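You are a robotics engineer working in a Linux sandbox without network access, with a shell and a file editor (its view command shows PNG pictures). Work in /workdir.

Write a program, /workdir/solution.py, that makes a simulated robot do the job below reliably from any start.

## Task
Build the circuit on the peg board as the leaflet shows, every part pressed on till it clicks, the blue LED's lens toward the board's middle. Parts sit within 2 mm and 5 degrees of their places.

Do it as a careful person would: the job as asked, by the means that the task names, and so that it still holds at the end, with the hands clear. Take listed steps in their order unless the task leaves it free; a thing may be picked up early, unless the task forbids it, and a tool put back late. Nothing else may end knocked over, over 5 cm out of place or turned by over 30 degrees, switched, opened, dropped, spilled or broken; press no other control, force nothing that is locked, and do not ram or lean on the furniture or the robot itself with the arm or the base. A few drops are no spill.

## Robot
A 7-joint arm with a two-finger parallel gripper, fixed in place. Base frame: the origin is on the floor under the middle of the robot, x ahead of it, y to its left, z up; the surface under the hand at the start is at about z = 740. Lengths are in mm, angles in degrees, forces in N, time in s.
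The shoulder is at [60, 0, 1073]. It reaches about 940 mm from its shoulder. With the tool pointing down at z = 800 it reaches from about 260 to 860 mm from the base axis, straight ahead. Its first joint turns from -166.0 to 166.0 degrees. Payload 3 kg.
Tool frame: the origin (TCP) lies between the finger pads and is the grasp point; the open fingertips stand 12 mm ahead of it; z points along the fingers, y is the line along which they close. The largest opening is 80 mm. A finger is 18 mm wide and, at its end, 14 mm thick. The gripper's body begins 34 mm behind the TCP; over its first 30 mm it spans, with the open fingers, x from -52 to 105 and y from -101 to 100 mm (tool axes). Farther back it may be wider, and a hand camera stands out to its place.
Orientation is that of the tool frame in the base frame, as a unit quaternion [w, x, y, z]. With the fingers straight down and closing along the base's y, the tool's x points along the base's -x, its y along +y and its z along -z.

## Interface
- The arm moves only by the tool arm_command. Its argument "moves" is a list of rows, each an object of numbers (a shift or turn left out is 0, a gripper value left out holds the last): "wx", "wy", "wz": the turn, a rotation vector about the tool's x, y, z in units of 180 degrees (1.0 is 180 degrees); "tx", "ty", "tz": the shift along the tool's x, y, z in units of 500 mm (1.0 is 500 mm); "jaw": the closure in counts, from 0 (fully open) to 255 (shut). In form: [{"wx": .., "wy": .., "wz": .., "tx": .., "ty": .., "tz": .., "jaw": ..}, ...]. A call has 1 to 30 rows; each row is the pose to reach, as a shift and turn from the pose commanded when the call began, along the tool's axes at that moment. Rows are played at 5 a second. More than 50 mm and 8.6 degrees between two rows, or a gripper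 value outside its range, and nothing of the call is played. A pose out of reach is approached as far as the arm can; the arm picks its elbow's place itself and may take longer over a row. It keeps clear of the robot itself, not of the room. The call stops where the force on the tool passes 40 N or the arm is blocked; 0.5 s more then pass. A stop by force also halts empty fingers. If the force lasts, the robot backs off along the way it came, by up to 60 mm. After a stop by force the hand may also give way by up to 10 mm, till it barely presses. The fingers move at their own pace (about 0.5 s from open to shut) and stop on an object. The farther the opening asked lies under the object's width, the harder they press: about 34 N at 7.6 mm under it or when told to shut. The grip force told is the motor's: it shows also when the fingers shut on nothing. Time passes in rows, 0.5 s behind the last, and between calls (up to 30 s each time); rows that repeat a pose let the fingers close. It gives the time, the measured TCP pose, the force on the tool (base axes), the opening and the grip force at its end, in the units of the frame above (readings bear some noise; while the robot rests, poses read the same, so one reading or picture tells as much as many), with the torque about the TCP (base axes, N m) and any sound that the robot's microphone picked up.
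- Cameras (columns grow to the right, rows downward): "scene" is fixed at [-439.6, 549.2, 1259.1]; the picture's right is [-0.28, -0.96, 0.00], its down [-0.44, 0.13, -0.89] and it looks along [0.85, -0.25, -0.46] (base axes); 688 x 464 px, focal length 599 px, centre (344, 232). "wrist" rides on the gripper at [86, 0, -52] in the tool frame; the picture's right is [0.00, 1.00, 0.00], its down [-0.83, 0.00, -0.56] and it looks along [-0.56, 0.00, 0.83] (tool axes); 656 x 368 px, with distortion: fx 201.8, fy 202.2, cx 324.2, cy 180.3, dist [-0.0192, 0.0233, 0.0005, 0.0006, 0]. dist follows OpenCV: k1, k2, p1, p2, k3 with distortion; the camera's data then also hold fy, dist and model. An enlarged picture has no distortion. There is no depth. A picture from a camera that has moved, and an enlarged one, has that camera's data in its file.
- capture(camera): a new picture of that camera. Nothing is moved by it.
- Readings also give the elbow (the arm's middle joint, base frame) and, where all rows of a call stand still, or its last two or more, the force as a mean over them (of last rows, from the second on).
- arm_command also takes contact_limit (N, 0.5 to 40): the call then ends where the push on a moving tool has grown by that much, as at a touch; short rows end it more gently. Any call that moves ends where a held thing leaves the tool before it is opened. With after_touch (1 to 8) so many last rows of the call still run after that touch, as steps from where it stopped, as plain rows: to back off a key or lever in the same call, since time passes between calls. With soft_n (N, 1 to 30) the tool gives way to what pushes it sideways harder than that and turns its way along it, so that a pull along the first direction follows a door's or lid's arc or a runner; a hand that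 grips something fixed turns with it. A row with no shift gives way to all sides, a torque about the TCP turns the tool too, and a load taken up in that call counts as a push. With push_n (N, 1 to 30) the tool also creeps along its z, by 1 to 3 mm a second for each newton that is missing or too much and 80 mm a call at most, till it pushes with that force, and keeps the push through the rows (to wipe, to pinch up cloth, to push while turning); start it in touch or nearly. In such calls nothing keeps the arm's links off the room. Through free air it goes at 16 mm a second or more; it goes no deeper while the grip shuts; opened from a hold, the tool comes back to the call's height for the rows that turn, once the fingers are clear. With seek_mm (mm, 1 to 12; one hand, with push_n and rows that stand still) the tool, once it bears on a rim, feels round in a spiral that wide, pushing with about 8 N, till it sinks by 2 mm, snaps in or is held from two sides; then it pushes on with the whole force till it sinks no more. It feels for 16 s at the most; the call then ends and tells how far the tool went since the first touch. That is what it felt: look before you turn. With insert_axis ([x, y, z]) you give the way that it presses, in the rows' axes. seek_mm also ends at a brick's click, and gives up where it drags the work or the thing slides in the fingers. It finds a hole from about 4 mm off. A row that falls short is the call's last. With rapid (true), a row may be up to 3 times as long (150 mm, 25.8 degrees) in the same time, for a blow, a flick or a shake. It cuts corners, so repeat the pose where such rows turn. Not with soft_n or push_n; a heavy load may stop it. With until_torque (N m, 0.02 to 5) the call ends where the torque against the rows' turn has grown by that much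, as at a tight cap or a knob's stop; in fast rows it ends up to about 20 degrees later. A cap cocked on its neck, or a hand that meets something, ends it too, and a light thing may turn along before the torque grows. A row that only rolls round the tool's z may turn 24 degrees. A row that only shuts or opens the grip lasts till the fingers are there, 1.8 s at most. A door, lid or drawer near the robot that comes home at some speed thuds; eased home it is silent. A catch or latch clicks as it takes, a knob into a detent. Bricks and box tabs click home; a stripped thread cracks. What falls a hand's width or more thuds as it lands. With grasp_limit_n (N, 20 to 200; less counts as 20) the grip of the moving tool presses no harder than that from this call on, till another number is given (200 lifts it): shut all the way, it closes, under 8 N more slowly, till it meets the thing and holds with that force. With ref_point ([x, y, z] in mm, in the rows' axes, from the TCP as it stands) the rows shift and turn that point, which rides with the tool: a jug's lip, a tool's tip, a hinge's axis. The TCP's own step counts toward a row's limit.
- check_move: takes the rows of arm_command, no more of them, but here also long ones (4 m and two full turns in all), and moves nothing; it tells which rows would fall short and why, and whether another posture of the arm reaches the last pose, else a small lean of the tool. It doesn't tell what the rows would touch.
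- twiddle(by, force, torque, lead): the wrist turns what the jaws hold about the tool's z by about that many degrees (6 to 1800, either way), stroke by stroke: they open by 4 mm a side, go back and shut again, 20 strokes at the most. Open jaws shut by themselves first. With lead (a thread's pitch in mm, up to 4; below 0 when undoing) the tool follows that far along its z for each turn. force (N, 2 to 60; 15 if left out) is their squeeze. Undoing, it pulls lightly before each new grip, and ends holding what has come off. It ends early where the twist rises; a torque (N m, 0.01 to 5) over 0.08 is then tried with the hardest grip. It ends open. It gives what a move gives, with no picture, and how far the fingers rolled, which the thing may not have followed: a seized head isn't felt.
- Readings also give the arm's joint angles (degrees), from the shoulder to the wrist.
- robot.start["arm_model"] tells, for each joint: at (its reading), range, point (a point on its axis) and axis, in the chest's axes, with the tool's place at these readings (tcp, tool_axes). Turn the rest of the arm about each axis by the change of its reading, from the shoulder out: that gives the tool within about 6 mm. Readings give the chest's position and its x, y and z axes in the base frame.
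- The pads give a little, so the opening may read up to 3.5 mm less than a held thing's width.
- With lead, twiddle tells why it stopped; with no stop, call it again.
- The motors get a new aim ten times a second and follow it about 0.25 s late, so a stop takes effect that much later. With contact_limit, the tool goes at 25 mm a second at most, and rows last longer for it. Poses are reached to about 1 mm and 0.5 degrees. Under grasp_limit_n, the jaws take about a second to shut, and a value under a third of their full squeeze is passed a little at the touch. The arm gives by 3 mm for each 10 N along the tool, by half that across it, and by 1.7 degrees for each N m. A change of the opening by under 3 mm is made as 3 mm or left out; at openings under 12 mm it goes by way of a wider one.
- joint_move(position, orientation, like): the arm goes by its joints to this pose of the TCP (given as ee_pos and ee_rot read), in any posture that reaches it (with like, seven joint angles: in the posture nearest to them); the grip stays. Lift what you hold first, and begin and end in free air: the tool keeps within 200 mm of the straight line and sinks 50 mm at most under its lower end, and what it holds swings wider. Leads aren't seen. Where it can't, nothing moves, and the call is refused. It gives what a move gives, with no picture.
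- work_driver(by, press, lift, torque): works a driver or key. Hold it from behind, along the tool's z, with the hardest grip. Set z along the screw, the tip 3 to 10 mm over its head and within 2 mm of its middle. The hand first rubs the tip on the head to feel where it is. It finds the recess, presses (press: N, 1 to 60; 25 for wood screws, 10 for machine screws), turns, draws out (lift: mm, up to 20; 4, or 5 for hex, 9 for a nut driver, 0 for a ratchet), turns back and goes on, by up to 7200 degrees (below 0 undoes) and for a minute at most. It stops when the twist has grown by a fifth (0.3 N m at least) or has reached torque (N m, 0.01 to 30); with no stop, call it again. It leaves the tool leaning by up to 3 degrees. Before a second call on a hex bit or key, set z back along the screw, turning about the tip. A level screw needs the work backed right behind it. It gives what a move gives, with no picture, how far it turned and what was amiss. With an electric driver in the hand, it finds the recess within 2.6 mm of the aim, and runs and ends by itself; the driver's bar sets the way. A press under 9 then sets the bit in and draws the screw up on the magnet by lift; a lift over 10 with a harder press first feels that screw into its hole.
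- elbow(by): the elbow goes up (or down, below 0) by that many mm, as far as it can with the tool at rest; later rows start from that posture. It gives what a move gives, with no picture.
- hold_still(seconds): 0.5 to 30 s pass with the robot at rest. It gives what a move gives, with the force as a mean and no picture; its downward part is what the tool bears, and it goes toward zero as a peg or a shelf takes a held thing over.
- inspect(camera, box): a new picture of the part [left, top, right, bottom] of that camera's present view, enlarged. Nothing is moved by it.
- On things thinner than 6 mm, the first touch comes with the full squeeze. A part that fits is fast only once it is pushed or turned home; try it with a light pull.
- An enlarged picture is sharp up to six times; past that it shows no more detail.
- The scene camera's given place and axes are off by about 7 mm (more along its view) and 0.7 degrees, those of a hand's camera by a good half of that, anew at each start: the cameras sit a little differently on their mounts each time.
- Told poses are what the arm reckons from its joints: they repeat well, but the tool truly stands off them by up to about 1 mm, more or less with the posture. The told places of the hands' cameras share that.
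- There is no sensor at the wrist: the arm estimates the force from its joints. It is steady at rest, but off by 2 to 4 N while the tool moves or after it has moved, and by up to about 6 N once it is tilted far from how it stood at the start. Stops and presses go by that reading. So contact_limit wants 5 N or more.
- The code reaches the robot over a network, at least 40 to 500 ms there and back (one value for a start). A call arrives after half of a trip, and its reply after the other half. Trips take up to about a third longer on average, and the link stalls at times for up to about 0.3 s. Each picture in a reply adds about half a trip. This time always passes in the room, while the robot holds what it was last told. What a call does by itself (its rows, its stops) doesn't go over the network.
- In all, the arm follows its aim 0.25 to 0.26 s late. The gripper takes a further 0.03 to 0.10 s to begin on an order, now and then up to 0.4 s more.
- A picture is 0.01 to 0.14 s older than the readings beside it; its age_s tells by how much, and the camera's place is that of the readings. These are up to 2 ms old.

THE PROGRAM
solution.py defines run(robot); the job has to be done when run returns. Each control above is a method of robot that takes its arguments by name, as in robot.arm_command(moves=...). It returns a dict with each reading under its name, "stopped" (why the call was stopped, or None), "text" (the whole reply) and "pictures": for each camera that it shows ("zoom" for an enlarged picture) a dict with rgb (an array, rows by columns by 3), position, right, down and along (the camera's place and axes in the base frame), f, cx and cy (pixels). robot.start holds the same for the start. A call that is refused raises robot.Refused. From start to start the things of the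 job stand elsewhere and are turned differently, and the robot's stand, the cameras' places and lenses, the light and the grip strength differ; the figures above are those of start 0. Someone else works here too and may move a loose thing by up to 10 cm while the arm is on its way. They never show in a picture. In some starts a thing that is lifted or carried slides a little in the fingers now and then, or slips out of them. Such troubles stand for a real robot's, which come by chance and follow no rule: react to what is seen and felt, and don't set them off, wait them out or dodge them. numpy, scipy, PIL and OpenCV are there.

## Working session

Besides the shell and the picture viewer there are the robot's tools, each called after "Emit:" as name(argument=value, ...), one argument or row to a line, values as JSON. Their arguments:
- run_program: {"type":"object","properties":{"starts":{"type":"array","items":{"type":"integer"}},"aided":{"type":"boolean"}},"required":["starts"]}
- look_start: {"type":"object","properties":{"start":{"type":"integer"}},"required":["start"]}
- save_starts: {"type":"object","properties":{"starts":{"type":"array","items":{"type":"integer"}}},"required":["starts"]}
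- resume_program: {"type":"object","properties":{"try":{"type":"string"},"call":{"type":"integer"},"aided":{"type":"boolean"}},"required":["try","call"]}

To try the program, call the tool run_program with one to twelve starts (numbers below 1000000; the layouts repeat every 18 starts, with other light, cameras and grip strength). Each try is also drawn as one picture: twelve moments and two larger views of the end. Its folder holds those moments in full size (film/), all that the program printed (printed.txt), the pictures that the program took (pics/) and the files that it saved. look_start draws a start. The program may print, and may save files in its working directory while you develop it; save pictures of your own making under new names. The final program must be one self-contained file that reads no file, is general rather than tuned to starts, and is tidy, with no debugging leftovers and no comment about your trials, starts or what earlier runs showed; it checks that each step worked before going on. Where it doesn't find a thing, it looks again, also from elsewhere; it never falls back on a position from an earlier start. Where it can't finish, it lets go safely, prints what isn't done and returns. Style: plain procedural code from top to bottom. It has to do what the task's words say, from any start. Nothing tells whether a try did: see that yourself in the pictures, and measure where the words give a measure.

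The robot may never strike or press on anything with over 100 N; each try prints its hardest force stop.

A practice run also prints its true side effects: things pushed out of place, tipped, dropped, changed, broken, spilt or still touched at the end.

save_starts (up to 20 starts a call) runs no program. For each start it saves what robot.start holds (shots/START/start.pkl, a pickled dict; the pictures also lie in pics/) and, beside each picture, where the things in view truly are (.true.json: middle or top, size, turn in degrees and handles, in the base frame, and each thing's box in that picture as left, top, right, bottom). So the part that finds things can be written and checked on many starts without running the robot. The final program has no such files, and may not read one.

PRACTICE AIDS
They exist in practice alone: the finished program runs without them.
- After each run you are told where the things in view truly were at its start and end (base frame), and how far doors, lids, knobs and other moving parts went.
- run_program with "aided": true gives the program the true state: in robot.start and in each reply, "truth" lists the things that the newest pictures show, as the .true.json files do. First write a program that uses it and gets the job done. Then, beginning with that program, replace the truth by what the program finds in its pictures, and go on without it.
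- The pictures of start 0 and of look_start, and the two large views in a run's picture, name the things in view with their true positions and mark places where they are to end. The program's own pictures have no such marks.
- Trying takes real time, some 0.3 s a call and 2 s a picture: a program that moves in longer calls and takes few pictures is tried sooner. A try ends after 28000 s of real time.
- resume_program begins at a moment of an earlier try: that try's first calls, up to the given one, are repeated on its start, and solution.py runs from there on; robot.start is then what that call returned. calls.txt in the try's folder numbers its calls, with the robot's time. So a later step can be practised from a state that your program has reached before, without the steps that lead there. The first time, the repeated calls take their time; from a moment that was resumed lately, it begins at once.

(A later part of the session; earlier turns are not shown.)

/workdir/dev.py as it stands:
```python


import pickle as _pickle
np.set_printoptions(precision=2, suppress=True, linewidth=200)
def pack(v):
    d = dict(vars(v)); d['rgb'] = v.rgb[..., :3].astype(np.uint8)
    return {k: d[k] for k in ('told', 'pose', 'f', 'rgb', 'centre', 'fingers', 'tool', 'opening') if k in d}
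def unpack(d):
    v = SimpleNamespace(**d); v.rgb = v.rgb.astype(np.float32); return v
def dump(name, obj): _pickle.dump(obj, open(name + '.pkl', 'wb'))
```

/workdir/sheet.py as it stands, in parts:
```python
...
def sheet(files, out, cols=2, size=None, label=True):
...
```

```bash
cd /workdir && ls -la && ls src runs && wc -l src/*.py dev.py vis.py mod0.py base.py && cat src/a_geom.py src/b_shapes.py src/c_arm.py
```

```text
total 128
drwxr-xr-x  8 agent agent  4096 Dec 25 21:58 .
drwxr-xr-x 22 root  root   4096 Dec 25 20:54 ..
-rw-r--r--  1 agent agent   681 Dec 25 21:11 an1.py
-rw-r--r--  1 agent agent   727 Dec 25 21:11 an2.py
-rw-r--r--  1 agent agent  3275 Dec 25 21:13 an3.py
-rw-r--r--  1 agent agent  1280 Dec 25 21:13 an4.py
-rw-r--r--  1 agent agent  3106 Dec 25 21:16 an5.py
-rw-r--r--  1 agent agent   606 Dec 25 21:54 an6.py
-rw-r--r--  1 agent agent  1245 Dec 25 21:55 an7.py
-rw-r--r--  1 agent agent  3845 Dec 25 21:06 base.py
-rw-r--r--  1 agent agent  3769 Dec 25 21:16 cal0.pkl
-rw-r--r--  1 agent agent   432 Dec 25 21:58 dev.py
-rw-r--r--  1 agent agent  2441 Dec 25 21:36 exp1.py
-rw-r--r--  1 agent agent 12932 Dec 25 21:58 lib.py
-rw-r--r--  1 agent agent  1640 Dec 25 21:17 mod0.py
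drwxr-xr-x  2 agent agent  4096 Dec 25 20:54 pics
drwxr-xr-x  9 agent agent  4096 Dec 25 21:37 runs
-rw-r--r--  1 agent agent   841 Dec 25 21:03 sheet.py
drwxr-xr-x 20 agent agent  4096 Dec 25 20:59 shots
-rw-r--r--  1 agent agent 13727 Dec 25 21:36 solution.py
drwxr-xr-x  2 agent agent  4096 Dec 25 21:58 src
drwxr-xr-x  3 agent agent  4096 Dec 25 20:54 start0
-rw-r--r--  1 agent agent   921 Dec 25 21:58 t1.py
drwxr-xr-x  2 agent agent  4096 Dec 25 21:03 view
-rw-r--r--  1 agent agent  4756 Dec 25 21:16 vis.py
runs:
002_start1
003_start0
004_start0
005_start0
006_start0
007_start0
008_start0

src:
a_geom.py
b_shapes.py
c_arm.py
d_pics.py
e_board.py
   61 src/a_geom.py
   38 src/b_shapes.py
  125 src/c_arm.py
   68 src/d_pics.py
   22 src/e_board.py
   10 dev.py
   85 vis.py
   34 mod0.py
   78 base.py
  521 total
"""Builds the press-stud circuit of the leaflet on the peg board.

The hand camera is calibrated on the board. Then the parts are fetched level by level: each is
measured where it lies, laid flat first if it cannot be taken as it is, measured again in the
fingers over its place, seated, pressed till it snaps, and checked. Lengths are in mm, angles in
degrees, poses are 4 x 4 matrices in the robot's base frame.
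"""
from itertools import product
from types import SimpleNamespace

import cv2
import numpy as np
from numpy.linalg import inv, norm
from scipy.optimize import least_squares
from scipy.spatial.transform import Rotation

# ---------------------------------------------------------------- poses


def pose(position=(0, 0, 0), rotation=None):
    T = np.eye(4)
    T[:3, 3] = position
    if rotation is not None:
        T[:3, :3] = rotation
    return T


def step(v):
    """Pose from a shift and a rotation vector."""
    return pose(v[:3], cv2.Rodrigues(np.radians(np.array(v[3:6], float)))[0])


def unstep(T):
    return np.r_[T[:3, 3], Rotation.from_matrix(T[:3, :3]).as_rotvec(degrees=True)]


def turn(axis, angle):
    return step(np.r_[0, 0, 0, angle * np.eye(3)["xyz".index(axis)]])


def lift(height):
    return pose((0, 0, height))


def apply(T, points):
    return np.asarray(points, float) @ T[:3, :3].T + T[:3, 3]


def heading(v):
    return float(np.degrees(np.arctan2(v[1], v[0])))


def angle_between(a, b):
    return float(np.degrees(np.arctan2(norm(np.cross(a, b)), np.dot(a, b))))


def tilt_of(T):
    return angle_between(T[:3, 2], (0, 0, 1))


DOWN = turn("y", 180)


# ---------------------------------------------------------------- shapes

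TABLE_GUESS = 740.0
SHEET = 12.7  # the board's printed sheet over the table
STRAIGHTEST_ELBOW = 36.0
MOUNT = pose((86.2, 0, -52.4)) @ turn("y", -34.2) @ turn("z", 90)


def rectangle(hx, hy, x=0.0, y=0.0):
    return np.array([(hx, -hy), (hx, hy), (-hx, hy), (-hx, -hy)]) + np.array((x, y), float)


def octagon(hx, hy, cut, x=0.0, y=0.0):
    half = np.array([(hx, cut - hy), (hx, hy - cut), (hx - cut, hy), (cut - hx, hy)])
    return np.vstack([half, -half]) + np.array((x, y), float)


def circle(r, x=0.0, y=0.0, sides=16):
    angles = np.arange(sides) * 2 * np.pi / sides
    return np.stack([x + r * np.cos(angles), y + r * np.sin(angles)], 1)


def prism(outline, *heights):
    return np.vstack([np.c_[outline, np.full(len(outline), z)] for z in heights])


def hand_pieces(opening):
    """The fingers and the palm as convex pieces in the tool frame."""
    pieces = [prism(rectangle(22, 101), -34, -60)]
    for side in (-1, 1):
        def slab(hx, inner, outer, z):
            return prism(rectangle(hx, (outer - inner) / 2, 0, side * (opening + inner + outer) / 2), z)
        pieces.append(np.vstack([slab(9, 0, 15, 12), slab(9, 0, 15, -7)]))
        pieces.append(np.vstack([slab(9, 8, 15, -6), slab(10.5, 14, 26.5, -23)]))
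        pieces.append(np.vstack([slab(10.5, 11, 26.5, -22), slab(10.5, 11, 26.5, -35)]))
    return pieces


# ---------------------------------------------------------------- the arm


def told_pose(reading):
    w, x, y, z = reading["ee_rot"]
    return pose(reading["ee_pos"], Rotation.from_quat([x, y, z, w]).as_matrix())


def tool_pose(job):
    """Where the tool is, in the frame that the hand camera measures in."""
    return pose(-job.shift) @ told_pose(job.reading)


def azimuth(job, point):
    return heading(np.asarray(point)[:2] - job.shoulder[:2])


def radius(job, point):
    return float(norm(np.asarray(point)[:2] - job.shoulder[:2]))


def lean_and_twist(job, T):
    """A tool orientation as a lean from straight down, and a twist within the wrist's range."""
    axis = np.cross((0, 0, -1), T[:3, 2])
    lean = axis / max(norm(axis), 1e-9) * angle_between((0, 0, -1), T[:3, 2])
    upright = inv(step(np.r_[0, 0, 0, lean])) @ T @ DOWN
    facing = azimuth(job, T[:3, 3])
    return lean, facing + (heading(upright[:3, 0]) - facing + 135) % 360 - 135


def line(job, A, B, stride=45.0):
    """Poses from A (left out) to B, spaced as the arm's rows may be."""
    (lean_a, twist_a), (lean_b, twist_b) = lean_and_twist(job, A), lean_and_twist(job, B)
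    turned = norm(lean_b - lean_a) + abs(twist_b - twist_a)
    count = max(1, int(np.ceil(max(norm(B[:3, 3] - A[:3, 3]) / stride, turned / min(8.0, stride)))))
    poses = []
    for f in np.arange(1, count + 1) / count:
        place = (1 - f) * A[:3, 3] + f * B[:3, 3]
        lean, twist = (1 - f) * lean_a + f * lean_b, (1 - f) * twist_a + f * twist_b
        poses.append(step(np.r_[place, lean]) @ turn("z", twist) @ DOWN)
    return poses


def aim_of(job):
    return pose(-job.shift) @ job.aim


def play(job, poses, opening=None, pressing=False, **options):
    """Runs the tool through poses. False if the arm was stopped or fell short."""
    job.heard = ""
    for first in range(0, len(poses), 21):
        chunk = [pose(job.shift) @ T for T in poses[first:first + 21]]
        rows = []
        for T in chunk:
            v = unstep(inv(job.aim) @ T) / (500, 500, 500, 180, 180, 180)
            rows.append(dict(zip(("tx", "ty", "tz", "wx", "wy", "wz"), map(float, v))))
            if opening is not None:
                rows[-1]["jaw"] = int(np.clip(round(255 * (1 - opening / 80)), 0, 255))
        job.reading = job.robot.arm_command(moves=rows, **options)
        job.heard += str(job.reading.get("heard", ""))
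        job.aim = chunk[-1]
        miss = unstep(inv(job.aim) @ told_pose(job.reading))
        short = not pressing and (norm(miss[:3]) > 3.5 or norm(miss[3:]) > 2)
        if job.reading["stopped"] or short:
            job.aim = told_pose(job.reading)
            return False
    return True


def move(job, T, opening=None, stride=45.0, **options):
    return play(job, line(job, aim_of(job), T, stride) + [T], opening, **options)


def settle(job, T, stride=10.0, within=0.35):
    """Moves to T and trims away the error that the joints' friction leaves."""
    goal = T
    for _ in range(4):
        if not move(job, goal, stride=stride):
            return False
        miss = T[:3, 3] - tool_pose(job)[:3, 3]
        if norm(miss[:2]) < within and abs(miss[2]) < 0.6:
            break
        goal = pose(0.8 * miss) @ goal
    return True


def set_jaws(job, opening, **options):
    play(job, [aim_of(job)] * 3, opening, pressing=True, **options)


def arm_pose(job, joints):
    """The tool's pose at these joint angles, and each joint's axis and a point on it."""
    model = job.arm_model
    T, axes, points = pose(job.chest), [], []
    for angle, at, point, axis in zip(joints, model["at"], model["point"], model["axis"]):
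        axes.append(T[:3, :3] @ axis)
        points.append(apply(T, point))
        R = cv2.Rodrigues(np.radians(angle - at) * np.array(axis))[0]
        T = T @ pose(point - R @ point, R)
    return T @ pose(model["tcp"], np.transpose(model["tool_axes"])), np.array(axes), np.array(points)


def posture(job, T):
    """The joints' places in an elbow-up posture that reaches T with room to spare, or None."""
    low, high = np.transpose(job.arm_model["range"]) + [[4], [-4]]
    low[3] = STRAIGHTEST_ELBOW
    facing = azimuth(job, T[:3, 3])
    joints = np.clip([facing, 35, 0, 95, 0, 50, facing - lean_and_twist(job, T)[1]], low, high)
    for _ in range(40):
        now, axes, points = arm_pose(job, joints)
        spin = cv2.Rodrigues(T[:3, :3] @ now[:3, :3].T)[0].ravel()
        error = np.r_[T[:3, 3] - now[:3, 3], 300 * spin]
        if norm(error) < 1:
            return points
        J = np.hstack([np.cross(axes, now[:3, 3] - points), 300 * axes]).T
        push = J.T @ error
        weight = np.where(((joints <= low) & (push < 0)) | ((joints >= high) & (push > 0)), 0.0, 1.0)
        weight[2] *= 0.05
        change = np.degrees(weight * (J.T @ np.linalg.solve((J * weight) @ J.T + 100 * np.eye(6), error)))
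        joints = np.clip(joints + change * min(1, 20 / (np.abs(change).max() + 1e-9)), low, high)
        if abs(joints[2]) > 25:
            break
    return None
```

```bash
cd /workdir && cat src/d_pics.py src/e_board.py dev.py t1.py vis.py mod0.py base.py sheet.py
```

```text
# ---------------------------------------------------------------- pictures


def view_of(picture):
    axes = np.stack([picture["right"], picture["down"], picture["along"]], 1)
    told = pose(picture["position"], Rotation.from_matrix(axes).as_matrix())
    return SimpleNamespace(told=told, pose=told, f=picture["f"], rgb=picture["rgb"].astype(np.float32),
                           centre=np.array([picture["cx"], picture["cy"]]) - 0.5, fingers=[])


def pixels(view, points, T=np.eye(4)):
    """Where points, given in the frame T, appear in the view."""
    q = apply(inv(view.pose) @ T, points)
    return view.centre + view.f * q[..., :2] / np.maximum(q[..., 2:], 1.0)


def sample(image, at, border=cv2.BORDER_REPLICATE):
    at = np.clip(at, -9999, 9999).astype(np.float32)
    return cv2.remap(image, at[..., 0], at[..., 1], cv2.INTER_LINEAR, borderMode=border)


def look(job, points, zoom=6.0):
    """An enlarged hand-camera picture that just holds the given points."""
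    lens = job.robot.start["pictures"]["wrist"]
    size = np.array(lens["rgb"].shape[1::-1])
    q = apply(inv(tool_pose(job) @ MOUNT @ job.correction), points)
    at = (lens["cx"], lens["cy"]) + lens["f"] * q[:, :2] / np.maximum(q[:, 2:], 20.0)
    low, high = np.clip(at.min(0), 0, size), np.clip(at.max(0), 0, size)
    half = size / 2 * np.clip(((high - low) / size).max(), 1 / zoom, 1)
    middle = np.clip((low + high) / 2, half, size - half)
    box = [int(round(x)) for x in (*(middle - half), *(middle + half))]
    view = view_of(job.robot.inspect(camera="wrist", box=box)["pictures"]["zoom"])
    view.pose = view.told @ job.correction
    view.tool = view.told @ inv(MOUNT)
    view.opening = job.reading["opening"]
    view.fingers = [apply(view.tool, piece) for piece in hand_pieces(view.opening)]
    job.shift = np.array(job.reading["ee_pos"]) - view.tool[:3, 3]
    return view


def hull_mask(view, pieces, grow=0):
    """The pixels that these convex pieces cover."""
    mask = np.zeros(view.rgb.shape[:2], np.uint8)
    for piece in pieces:
        corners = np.clip(pixels(view, piece), -9999, 9999).astype(np.int32)
        cv2.fillConvexPoly(mask, cv2.convexHull(corners), 1)
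    return cv2.dilate(mask, np.ones((2 * grow + 1,) * 2, np.uint8)) > 0


def top_view(view, corner, size, scale, height):
    """The view laid out on a level plane (columns along x, rows along y), and where it is valid."""
    x, y = np.meshgrid(*(c + np.arange(int(n * scale)) / scale for c, n in zip(corner, size)))
    ground = np.stack([x, y, np.full_like(x, height)], -1)
    at = pixels(view, ground)
    clear = sample((~hull_mask(view, view.fingers, 6)).astype(np.float32), at, cv2.BORDER_CONSTANT) > 0.99
    return sample(view.rgb, at), clear & ((ground - view.pose[:3, 3]) @ view.pose[:3, 2] > 50)


def stencil(polygons, angle, scale, reach):
    """Polygons, turned by angle, drawn as an averaging kernel."""
    half = int(np.ceil(reach * scale))
    kernel = np.zeros((2 * half + 1,) * 2, np.uint8)
    for polygon in polygons:
        corners = half + scale * np.asarray(polygon) @ turn("z", angle)[:2, :2].T
        cv2.fillConvexPoly(kernel, np.round(16 * corners).astype(np.int32), 255, cv2.LINE_AA, 4)
    return kernel.astype(np.float32) / kernel.sum()


def spot_board(view, level):
    """A rough pose of the board in one view: a light sheet with a dark rim on all four sides."""
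    corner, scale = (-400, -900), 0.25
    image, valid = top_view(view, corner, (1400, 1900), scale, level)
    shade = np.log(image.mean(2) + 10)
    best = (0.25, None)
    for angle in range(0, 180, 4):
        sides = []
        for hx, hy, x, y in ((0, 85, 145, 0), (0, 85, -145, 0), (125, 0, 0, 103), (125, 0, 0, -103)):
            def strip(out, half):
                grow = 1 + out / norm((x, y))
                return stencil([rectangle(hx or half, hy or half, grow * x, grow * y)], angle, scale, 200)
            sides.append(cv2.filter2D(shade, -1, strip(-11, 6) - strip(5, 1)))
        seen = cv2.filter2D(valid.astype(np.float32), -1, stencil([rectangle(150, 108)], angle, scale, 200))
        score = np.min(sides, 0) * (seen > 0.85)
        row, column = np.unravel_index(np.argmax(score), score.shape)
        if score[row, column] > best[0]:
            place = (corner[0] + column / scale, corner[1] + row / scale, level)
            best = (score[row, column], pose(place) @ turn("z", angle))
    return best


import pickle as _pickle
np.set_printoptions(precision=2, suppress=True, linewidth=200)
def pack(v):
    d = dict(vars(v)); d['rgb'] = v.rgb[..., :3].astype(np.uint8)
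    return {k: d[k] for k in ('told', 'pose', 'f', 'rgb', 'centre', 'fingers', 'tool', 'opening') if k in d}
def unpack(d):
    v = SimpleNamespace(**d); v.rgb = v.rgb.astype(np.float32); return v
def dump(name, obj): _pickle.dump(obj, open(name + '.pkl', 'wb'))
from lib import *
import pickle, json, time
for s in range(18):
    d=pickle.load(open(f'shots/{s}/start.pkl','rb'))
    t=json.load(open(f'shots/{s}/pics/000_scene.true.json'))['things'][0]
    t0=time.time(); sc,B=spot_board(view_of(d['pictures']['scene']),752.7)
    print(s,round(sc,2),B[:2,3]-t['centre'][:2],round((heading(B[:,0])-t['yaw']+90)%180-90),round(time.time()-t0,1),end=' | ')
job=SimpleNamespace(arm_model={k:np.array(v) for k,v in d['arm_model'].items()},chest=np.array(d['chest position']),shoulder=np.array([60,0,1073.]))
print(arm_pose(job,d['joint angles'])[0],d['ee_pos'])
for pitch in (0,10,20,30,40):
  for yaw in (0,):
    t0=time.time()
    print(pitch,[r for r in range(200,950,10) if posture(job,pose((60+r,0,760))@turn('y',-pitch)@turn('z',yaw)@DOWN) is not None][::-1][0],(time.time()-t0)/75)
print([y for y in range(-135,225,5) if posture(job,pose((600,0,760))@turn('z',y)@DOWN) is None])
import numpy as np, cv2
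from scipy.spatial.transform import Rotation as Rot
from scipy.optimize import least_squares

def pose(p=(0,0,0), R=None):
    T = np.eye(4); T[:3,3] = p
    if R is not None: T[:3,:3] = R
    return T
def turn(axis, deg): return pose(R=Rot.from_euler(axis, deg, degrees=True).as_matrix())
def step(v): return pose(v[:3], Rot.from_rotvec(v[3:6], degrees=True).as_matrix())
def unstep(T): return np.r_[T[:3,3], Rot.from_matrix(T[:3,:3]).as_rotvec(degrees=True)]
inv = np.linalg.inv
def apply(T, P): return np.asarray(P, float) @ T[:3,:3].T + T[:3,3]
def view_of(pic):
    A = np.stack([pic['right'], pic['down'], pic['along']], 1)
    return dict(T=pose(pic['position'], Rot.from_matrix(A).as_matrix()), f=pic['f'], c=np.array([pic['cx'], pic['cy']])-.5, rgb=pic['rgb'], img=pic['rgb'].astype(np.float32))
def pixels(view, M, P):
    Q = apply(M, P)
    return view['c'] + view['f'] * Q[...,:2] / np.maximum(Q[...,2:], 1e-3)
def sample(img, uv):
    uv = uv.astype(np.float32)
    return cv2.remap(img, uv[...,0], uv[...,1], cv2.INTER_LINEAR, borderMode=cv2.BORDER_REPLICATE)

GREY = (1/3, 1/3, 1/3); RED = (1,0,0); GREEN = (0,1,0); BLUE = (0,0,1)
def edges(poly, z, tint, width=0., gap=2., closed=True, margin=0.6):
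    """rows: point, outward normal, tint (inside minus outside), line width"""
    poly = np.asarray(poly, float); out = []
    for a, b in zip(poly, np.roll(poly, -1, 0)) if closed else zip(poly[:-1], poly[1:]):
        L = np.linalg.norm(b - a); t = (b - a) / L
        n = max(1, int((L - 2*margin) / gap + 0.5))
        for k in range(n):
            p = a + t * (margin + (L - 2*margin) * (k + .5) / n)
            out.append([*p, z, t[0], t[1], 0, t[1], -t[0], 0, *tint, width])
    return np.array(out)
def octagon(hx, hy, c, at=(0,0)):
    return np.array([(hx,-hy+c),(hx,hy-c),(hx-c,hy),(-hx+c,hy),(-hx,hy-c),(-hx,-hy+c),(-hx+c,-hy),(hx-c,-hy)]) + at
def box2(hx, hy, at=(0,0)): return np.array([(hx,-hy),(hx,hy),(-hx,hy),(-hx,-hy)]) + np.array(at,float)
def ring(r, at, z, tint, n=16):
    a = (np.arange(n)+.5) * 2*np.pi/n
    return np.array([[at[0]+r*np.cos(t), at[1]+r*np.sin(t), z, -np.sin(t), np.cos(t), 0, np.cos(t), np.sin(t), 0, *tint, 0] for t in a])

def match(view, M, E, reach, floor=0.06):
    """per edge sample: matched pixel, image normal, strength (0 where nothing is found). reach in mm"""
    uv = pixels(view, M, E[:,:3])
    t = pixels(view, M, E[:,:3] + 0.1*E[:,3:6]) - uv
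    o = (pixels(view, M, E[:,:3] + 0.1*E[:,6:9]) - uv) * 10
    n = np.stack([t[:,1], -t[:,0]], 1); n /= np.linalg.norm(n, axis=1, keepdims=True) + 1e-9
    k = (n*o).sum(1); n *= np.where(k<0,-1,1)[:,None]; k = np.abs(k)
    scale = view['f'] / np.maximum(apply(M, E[:,:3])[:,2], 1)
    R = np.maximum(reach*scale, 1.5)
    m = int(np.clip(np.ceil(2*np.median(R)), 4, 60))
    s = np.linspace(-1, 1, 2*m+1)[None] * R[:,None]
    line = E[:,12] > 0
    w = np.where(line, np.maximum(1.6, E[:,12]*k*0.9), 1.0)
    tt = np.stack([-n[:,1], n[:,0]], 1)
    def prof(d):
        q = uv[:,None] + (s + d[:,None])[...,None] * n[:,None]
        c = sum(sample(view['img'], q + a*tt[:,None]) for a in (-1.2, 0, 1.2)) / 3
        return (c * E[:,None,9:12]).sum(2), np.abs(c * E[:,None,9:12]).sum(2)
    (a, la), (b, lb), (c, lc) = prof(-w), prof(0*w), prof(w)
    resp = np.where(line[:,None], b - (a+c)/2 - np.abs(a-c)/4, a - c)
    sm = np.where(line[:,None], b - (a+c)/2, a - c)
    resp = resp / ((la+lc).mean(1, keepdims=True)/2 + 20)
    inner = resp[:,1:-1]
    peak = (sm[:,1:-1] >= sm[:,:-2]) & (sm[:,1:-1] >= sm[:,2:])
    j = np.argmax(np.where(peak, np.minimum(inner, 0.3+0.2*inner) * (1 - 0.4*np.linspace(-1,1,2*m+1)[1:-1]**2), -1), 1) + 1
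    i = np.arange(len(E))
    y0, y1, y2 = sm[i,j-1], sm[i,j], sm[i,j+1]
    d = s[i,j] + np.clip(0.5*(y0-y2)/np.minimum(y0-2*y1+y2, -1e-6), -.5, .5) * R/m
    h, wd = view['img'].shape[:2]
    q = uv + d[:,None]*n
    ok = (q[:,0]>3)&(q[:,0]<wd-4)&(q[:,1]>3)&(q[:,1]<h-4)&(resp[i,j]>floor)&peak[i,j-1]
    return q, n, np.where(ok, resp[i,j], 0)
def draw(view, M, E, q=None, st=None, up=2):
    im = cv2.resize(view['rgb'][:,:,::-1], None, fx=up, fy=up, interpolation=cv2.INTER_CUBIC)
    uv = pixels(view, M, E[:,:3])
    for k, p in enumerate(uv):
        if np.abs(p).max() > 3000: continue
        good = st is None or (st[k] > 0 and np.linalg.norm(q[k]-p) < 1)
        cv2.circle(im, tuple(int(round(16*((x+.5)*up-.5))) for x in p), 20, (0,255,0) if good else (0,0,255), -1, cv2.LINE_AA, 4)
    return im
def ortho(view, M, w, h, s, z=0.):
    u,v=np.meshgrid((np.arange(int(w*s))+.5)/s-w/2, h/2-(np.arange(int(h*s))+.5)/s)
    uv=pixels(view,M,np.stack([u,v,0*u+z],-1)).astype(np.float32)
    return cv2.remap(view['rgb'],uv[...,0],uv[...,1],cv2.INTER_CUBIC)
neg=lambda t:tuple(-x for x in t)
def peg(c,r): return np.array([(c-4.5)*28,(3-r)*28.])
def board_model():
    E=[]
    for c0,r0,c1,r1 in [(2,0,2,1),(2,5,2,6),(4,0,9,0),(4,6,9,6),(5,2,5,4),(7,2,7,4),(9,2,9,4)]:
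        a,b=peg(c0,r0),peg(c1,r1); h=np.abs(a-b)/2
        hx,hy=(h[0]+8.54,8) if h[0] else (8,h[1]+8.54)
        E.append(edges(octagon(hx,hy,4.11,(a+b)/2),0,neg(GREY),.7,3))
    E.append(edges(box2(32.4,40.05,(-90.47,0)),0,neg(GREY),.7,3,margin=3))
    E.append(edges(box2(145,103),0.1,GREY,0,4))
    return np.vstack(E)
def link_model(n):
    E=[ring(4.42,(28*(k-(n-1)/2),0),.3,GREEN) for k in range(n)]
    for k in range(n-1):
        for j in(-3,0,3):
            x=28*(k-(n-2)/2)+j
            E.append(edges([(x,-4),(x,4)],0,GREEN,1.,1.5,False))
    return np.vstack(E)
def module_model(ch,line):
    E=[edges(octagon(37.55,9.75,5.4),0,neg(ch))]
    for s in(-1,1):
        E.append(ring(4.38,(28*s,0),.57,ch))
        E.append(edges([(s*21.41,-7.5),(s*21.41,7.5)],0,line,.6,1.5,False))
    return np.vstack(E)
def fit1(views,T,E,sched=(3,2,1,.6,.4),prior=(.01,)*6):
    T0=T
    for reach in sched:
        m=[match(v,inv(v['T'])@T,E,reach) for v in views]
        def res(x):
            return np.concatenate([((pixels(v,inv(v['T'])@T@step(x),E[st>0,:3])-q[st>0])*n[st>0]).sum(1) for v,(q,n,st) in zip(views,m)]+[unstep(inv(T0)@T@step(x))*prior])
        s=least_squares(res,np.zeros(6),loss='cauchy',f_scale=max(.4,reach)); T=T@step(s.x)
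    return T,int((np.abs(s.fun)<.6).sum())
MOUNT=pose([86.2,0,-52.4],np.array([[0,-.827,-.5622],[1,0,0],[0,-.5622,.827]]))
MOUNT[:3,:3]=Rot.from_matrix(MOUNT[:3,:3]).as_matrix()
import numpy as np, cv2, pickle, time, json
from scipy.spatial.transform import Rotation as Rot

def quat_R(q):
    return Rot.from_quat([q[1], q[2], q[3], q[0]]).as_matrix()
def R_quat(R):
    x, y, z, w = Rot.from_matrix(R).as_quat()
    return [float(w), float(x), float(y), float(z)]
def down_R(yaw, pitch=0.0):
    """tool pointing down; yaw 0 = start pose (tool x along -x)."""
    return Rot.from_euler('z', yaw, degrees=True).as_matrix() @ np.diag([-1., 1., -1.]) @ Rot.from_euler('y', pitch, degrees=True).as_matrix()
S = {}
def init(robot):
    S['robot'] = robot
    S['p'] = np.array(robot.start['ee_pos'], float)
    S['R'] = quat_R(robot.start['ee_rot'])
    S['last'] = robot.start
def rows_to(p, R, jaw=None, step=45., astep=8., hold=0):
    p0, R0 = S['p'], S['R']
    d = R0.T @ (np.asarray(p, float) - p0)
    w = Rot.from_matrix(R0.T @ R).as_rotvec(degrees=True)
    n = max(1, int(np.ceil(max(np.linalg.norm(d) / step, np.linalg.norm(w) / astep))))
    rows = []
    for i in list(range(1, n + 1)) + [n] * hold:
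        f = i / n
        r = dict(tx=d[0]*f/500, ty=d[1]*f/500, tz=d[2]*f/500, wx=w[0]*f/180, wy=w[1]*f/180, wz=w[2]*f/180)
        r = {k: float(v) for k, v in r.items()}
        if jaw is not None: r['jaw'] = jaw
        rows.append(r)
    return rows
def go(p, R=None, jaw=None, step=45., astep=8., hold=0, **kw):
    R = S['R'] if R is None else R
    rows = rows_to(p, R, jaw, step, astep, hold)
    if len(rows) > 30:
        w = Rot.from_matrix(S['R'].T @ R).as_rotvec()
        go((S['p'] + p) / 2, S['R'] @ Rot.from_rotvec(w / 2).as_matrix(), jaw, step, astep)
        return go(p, R, jaw, step, astep, hold, **kw)
    r = S['robot'].arm_command(moves=rows, **kw)
    S['last'] = r
    if r['stopped'] or 'push_n' in kw or 'soft_n' in kw:
        S['p'] = np.array(r['ee_pos'], float); S['R'] = quat_R(r['ee_rot'])
    else:
        S['p'] = np.array(p, float); S['R'] = R
    return r
def save(name, obj):
    pickle.dump(obj, open(name + '.pkl', 'wb'))
def project(cam, P):
    P = np.atleast_2d(np.asarray(P, float)) - np.asarray(cam['position'])
    z = P @ np.asarray(cam['along']); x = P @ np.asarray(cam['right']) / z; y = P @ np.asarray(cam['down']) / z
    if 'dist' in cam and cam['dist'] is not None:
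        k1, k2, p1, p2, k3 = cam['dist']; r2 = x*x + y*y; g = 1 + k1*r2 + k2*r2*r2 + k3*r2**3
        x, y = x*g + 2*p1*x*y + p2*(r2 + 2*x*x), y*g + p1*(r2 + 2*y*y) + 2*p2*x*y
    return np.stack([cam['cx'] + cam['f']*x, cam['cy'] + cam.get('fy', cam['f'])*y], -1)
def wrist_cam():
    st = S['robot'].start; c = dict(st['pictures']['wrist'])
    R0 = quat_R(st['ee_rot']); R = quat_R(S['last']['ee_rot']); T = R @ R0.T
    c['position'] = np.array(S['last']['ee_pos']) + T @ (c['position'] - np.array(st['ee_pos']))
    for k in ('right', 'down', 'along'): c[k] = T @ c[k]
    return c
def zoom(P, mag, camera='wrist'):
    c = wrist_cam() if camera == 'wrist' else S['robot'].start['pictures']['scene']
    h, w = c['rgb'].shape[:2]
    u, v = project(c, P)[0]
    bw, bh = w / mag, h / mag
    l = float(np.clip(u - bw/2, 0, w - bw)); t = float(np.clip(v - bh/2, 0, h - bh))
    r = S['robot'].inspect(camera=camera, box=[round(l), round(t), round(l + bw), round(t + bh)])
    return r['pictures']['zoom']
LOG = []
def shot(tag, P=None, mag=None):
    if mag is None: pic = S['robot'].capture(camera='wrist')['pictures']['wrist']
    else: pic = zoom(P, mag)
    LOG.append(dict(tag=tag, pic=pic, ee_pos=S['last']['ee_pos'], ee_rot=S['last']['ee_rot'], q=S['last']['joint angles'], cmd=(S['p'].copy(), S['R'].copy())))
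    return pic
def aim(P, dist, yaw, pitch):
    """put the wrist camera at dist from P, looking at it"""
    R = down_R(yaw, pitch)
    cam = np.asarray(P, float) - dist * (R @ np.array([-0.562, 0, 0.827]))
    return go(cam - R @ np.array([86., 0, -52]), R, hold=2)
import sys, cv2, numpy as np, os
def sheet(files, out, cols=2, size=None, label=True):
    ims=[cv2.imread(f) if isinstance(f,str) else f for f in files]
    if size: ims=[cv2.resize(i,(size,int(i.shape[0]*size/i.shape[1])),interpolation=cv2.INTER_AREA) for i in ims]
    h=max(i.shape[0] for i in ims); w=max(i.shape[1] for i in ims)
    rows=(len(ims)+cols-1)//cols
    o=np.zeros((rows*h,cols*w,3),np.uint8)
    for k,i in enumerate(ims):
        if i.ndim==2: i=cv2.cvtColor(i,cv2.COLOR_GRAY2BGR)
        o[k//cols*h:k//cols*h+i.shape[0],k%cols*w:k%cols*w+i.shape[1]]=i
        if label and isinstance(files[k],str): cv2.putText(o,os.path.basename(files[k])[:-4],(k%cols*w+4,k//cols*h+14),0,0.45,(0,255,255),1)
    cv2.imwrite(out,o)
if __name__=='__main__':
    sheet(sys.argv[4:],sys.argv[1],int(sys.argv[2]),int(sys.argv[3]) or None)
```

View /workdir/start0/pics/000_scene.png

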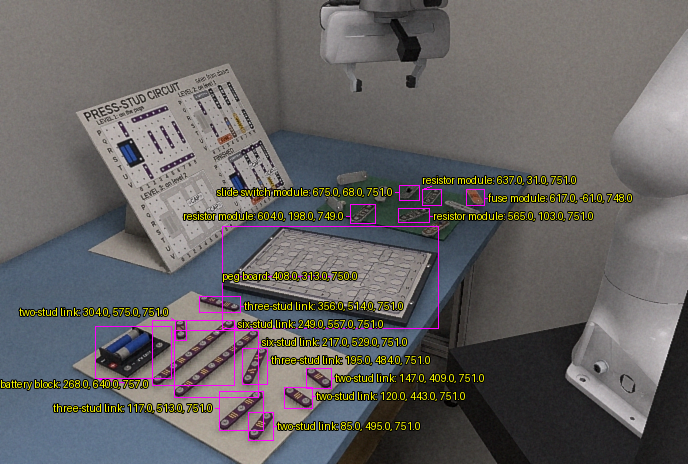

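```bash
cd /workdir && python3 -c "
from sheet import *
sheet([f'shots/{s}/pics/000_scene.png' for s in range(0,9)],'view/sc_a.png',3,660,False)
sheet([f'shots/{s}/pics/000_wrist.png' for s in range(0,18)],'view/wr_a.png',3,560,False)
"; cat shots/0/pics/000_scene.true.json | head -c 2500; ls view | head -80; cat exp1.py
```

```text
{"time_s": 0.0, "things": [{"name": "peg board", "centre": [408.0, 313.0, 750.0], "size": [310.0, 226.0, 20.0], "yaw": 54.0, "tilt": 0, "foot_top_z": [740.0, 759.0], "box": [222, 226, 438, 328]}, {"name": "battery block", "centre": [268.0, 640.0, 757.0], "size": [78.0, 63.0, 21.0], "yaw": -47.0, "tilt": 0, "foot_top_z": [746.0, 767.0], "box": [95, 326, 171, 378]}, {"name": "six-stud link", "centre": [249.0, 557.0, 751.0], "size": [154.0, 13.0, 10.0], "yaw": -47.0, "tilt": 0, "foot_top_z": [746.0, 756.0], "box": [152, 320, 234, 385]}, {"name": "six-stud link", "centre": [217.0, 529.0, 751.0], "size": [154.0, 13.0, 10.0], "yaw": -49.0, "tilt": 0, "foot_top_z": [746.0, 756.0], "box": [174, 330, 258, 397]}, {"name": "three-stud link", "centre": [356.0, 514.0, 751.0], "size": [70.0, 13.0, 10.0], "yaw": -131.0, "tilt": 0, "foot_top_z": [746.0, 756.0], "box": [199, 296, 240, 312]}, {"name": "three-stud link", "centre": [195.0, 484.0, 751.0], "size": [70.0, 13.0, 10.0], "yaw": 152.0, "tilt": 0, "foot_top_z": [746.0, 756.0], "box": [242, 348, 267, 384]}, {"name": "three-stud link", "centre": [117.0, 513.0, 751.0], "size": [70.0, 13.0, 10.0], "yaw": -50.0, "tilt": 0, "foot_top_z": [746.0, 756.0], "box": [219, 391, 263, 430]}, {"name": "two-stud link", "centre": [147.0, 409.0, 751.0], "size": [42.0, 13.0, 10.0], "yaw": -154.0, "tilt": 0, "foot_top_z": [746.0, 756.0], "box": [306, 368, 331, 388]}, {"name": "two-stud link", "centre": [85.0, 495.0, 751.0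], "size": [42.0, 13.0, 10.0], "yaw": 140.0, "tilt": 0, "foot_top_z": [746.0, 756.0], "box": [248, 412, 273, 440]}, {"name": "two-stud link", "centre": [120.0, 443.0, 751.0], "size": [42.0, 13.0, 10.0], "yaw": 32.0, "tilt": 0, "foot_top_z": [746.0, 756.0], "box": [284, 387, 312, 408]}, {"name": "two-stud link", "centre": [304.0, 575.0, 751.0], "size": [42.0, 13.0, 10.0], "yaw": -1.0, "tilt": 0, "foot_top_z": [746.0, 756.0], "box": [175, 320, 186, 340]}, {"name": "slide switch module", "centre": [675.0, 68.0, 751.0], "size": [78.0, 22.0, 10.0], "yaw": -44.0, "tilt": 0, "foot_top_z": [746.0, 756.0], "box": [399, 185, 419, 200]}, {"name": "fuse module", "centre": [617.0, -61.0, 748.0], "size": [78.0, 22.0, 10.0], "yaw": -13.0, "tilt": 0, "foot_top_z": [743.0, 753.0], "box": [466, 189, 484, 205]}, {"name": "resistor module", "centre": [565.0, 103.0, 751.0], "size": [78.0, 22.0, 10.0], "yaw": -68.0, "tilt": 0, "foot_top_z": [746.0, 756.0], "box": [398, 208, 429, 222]}, {"name": "resistor module", "centre": [637.0, 31.0, 751.0a.png
b.png
c.png
sc0.png
sc1.png
sc2.png
sc_a.png
wr0.png
wr1.png
wr2.png
wr_a.png
np.set_printoptions(precision=2,suppress=True,linewidth=200)
C=step([1.842,2.18,1.394,-0.557,0.28,-0.109])
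B=pose([408.06,313.25,753.15])@turn('z',53.64)
def look(P,mag,tag='x'):
    v=view_of(shot(tag,P,mag)); v['tool']=v['T']@inv(MOUNT); v['T']=v['T']@C; return v
def jaw(w): return int(np.clip(round(255*(1-w/80)),0,255))
def rel(D,**kw):
    T=pose(S['p'],S['R'])@D
    return go(T[:3,3],T[:3,:3],**kw)
def meas(): return pose(S['last']['ee_pos'],quat_R(S['last']['ee_rot']))
def to(v,G,**kw):
    return go(G[:3,3]+np.array(S['last']['ee_pos'])-v['tool'][:3,3],G[:3,:3],**kw)
def norm(y):
    return (y+30)%180-30
def trial(p,yaw,E,w,at,byaw,off,lev=0,mode='step',grip=6.8):
    yaw=norm(yaw); T=pose(p)@turn('z',yaw)
    go([*S['p'][:2],850]); go([*p[:2],850],down_R(yaw),jaw=jaw(w+10)); go(T[:3,3]+[0,0,35],hold=1)
    v=look(T[:3,3],2.5); T,n=fit1([v],T,E)
    yaw=np.degrees(np.arctan2(T[1,0],T[0,0]))
    to(v,pose(T[:3,3]+[0,0,grip],down_R(yaw)),step=10,hold=1)
    go(S['p'],jaw=255,hold=2)
    H=inv(pose(T[:3,3]+[0,0,grip],down_R(yaw)))@T
    go([*S['p'][:2],850])
    g0=pose([*at,12.4+lev])@turn('z',norm(byaw+53.64)-53.64)
    G=pose([0,0,8])@B@g0@inv(H)
    go([*G[:2,3],850],G[:3,:3]); go(G[:3,3],hold=1)
    v=look((B@g0)[:3,3]+[0,0,7],1.8)
    B2,n=fit1([v],B,board_model(),(1.5,1,.6)); T2,m=fit1([v],v['tool']@H,E,prior=(.01,.01,3,.5,3,.01)); H=inv(v['tool'])@T2
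    G=B2@g0@pose([*off,3])@inv(H); d=np.array(S['last']['ee_pos'])-v['tool'][:3,3]
    r=to(v,G,step=3,hold=1)
    def where(r): return unstep(inv(B2@g0)@pose(np.array(r['ee_pos'])-d,G[:3,:3])@H)[:3]
    print('---',len(E),'off',off,mode,'in hand',unstep(H@turn('y',180)),'at',where(r),'f0',r['ft_force'])
    if mode=='step':
        for k in range(18):
            r=rel(pose([0,0,1]),hold=1)
            if k%3==2 or 'heard' in r or r['stopped']: print('  ',k,where(r),r['ft_force'],r.get('heard',''),r['stopped'] or '')
            if r['stopped'] or r['ft_force'][2]>36: break
    else:
        r=go(S['p'],hold=3,push_n=30,seek_mm=3); print(where(r),r['ft_force'],r.get('heard',''),r['stopped'],r['time'],[l for l in r['text'].split('\n') if l.split(':')[0] not in r])
    go(S['p']*[1,1,0]+[0,0,r['ee_pos'][2]-.5])
    go(S['p'],jaw=jaw(w+8),hold=2)
    go(S['p']+[0,0,30],hold=1)
    v=look((B@g0)[:3,3],2.5); B2,n=fit1([v],B,board_model(),(1.5,1,.6)); T2,m=fit1([v],B2@g0,E)
    print('on board',unstep(inv(B2@g0)@T2),m,'board',unstep(inv(B)@B2))
```

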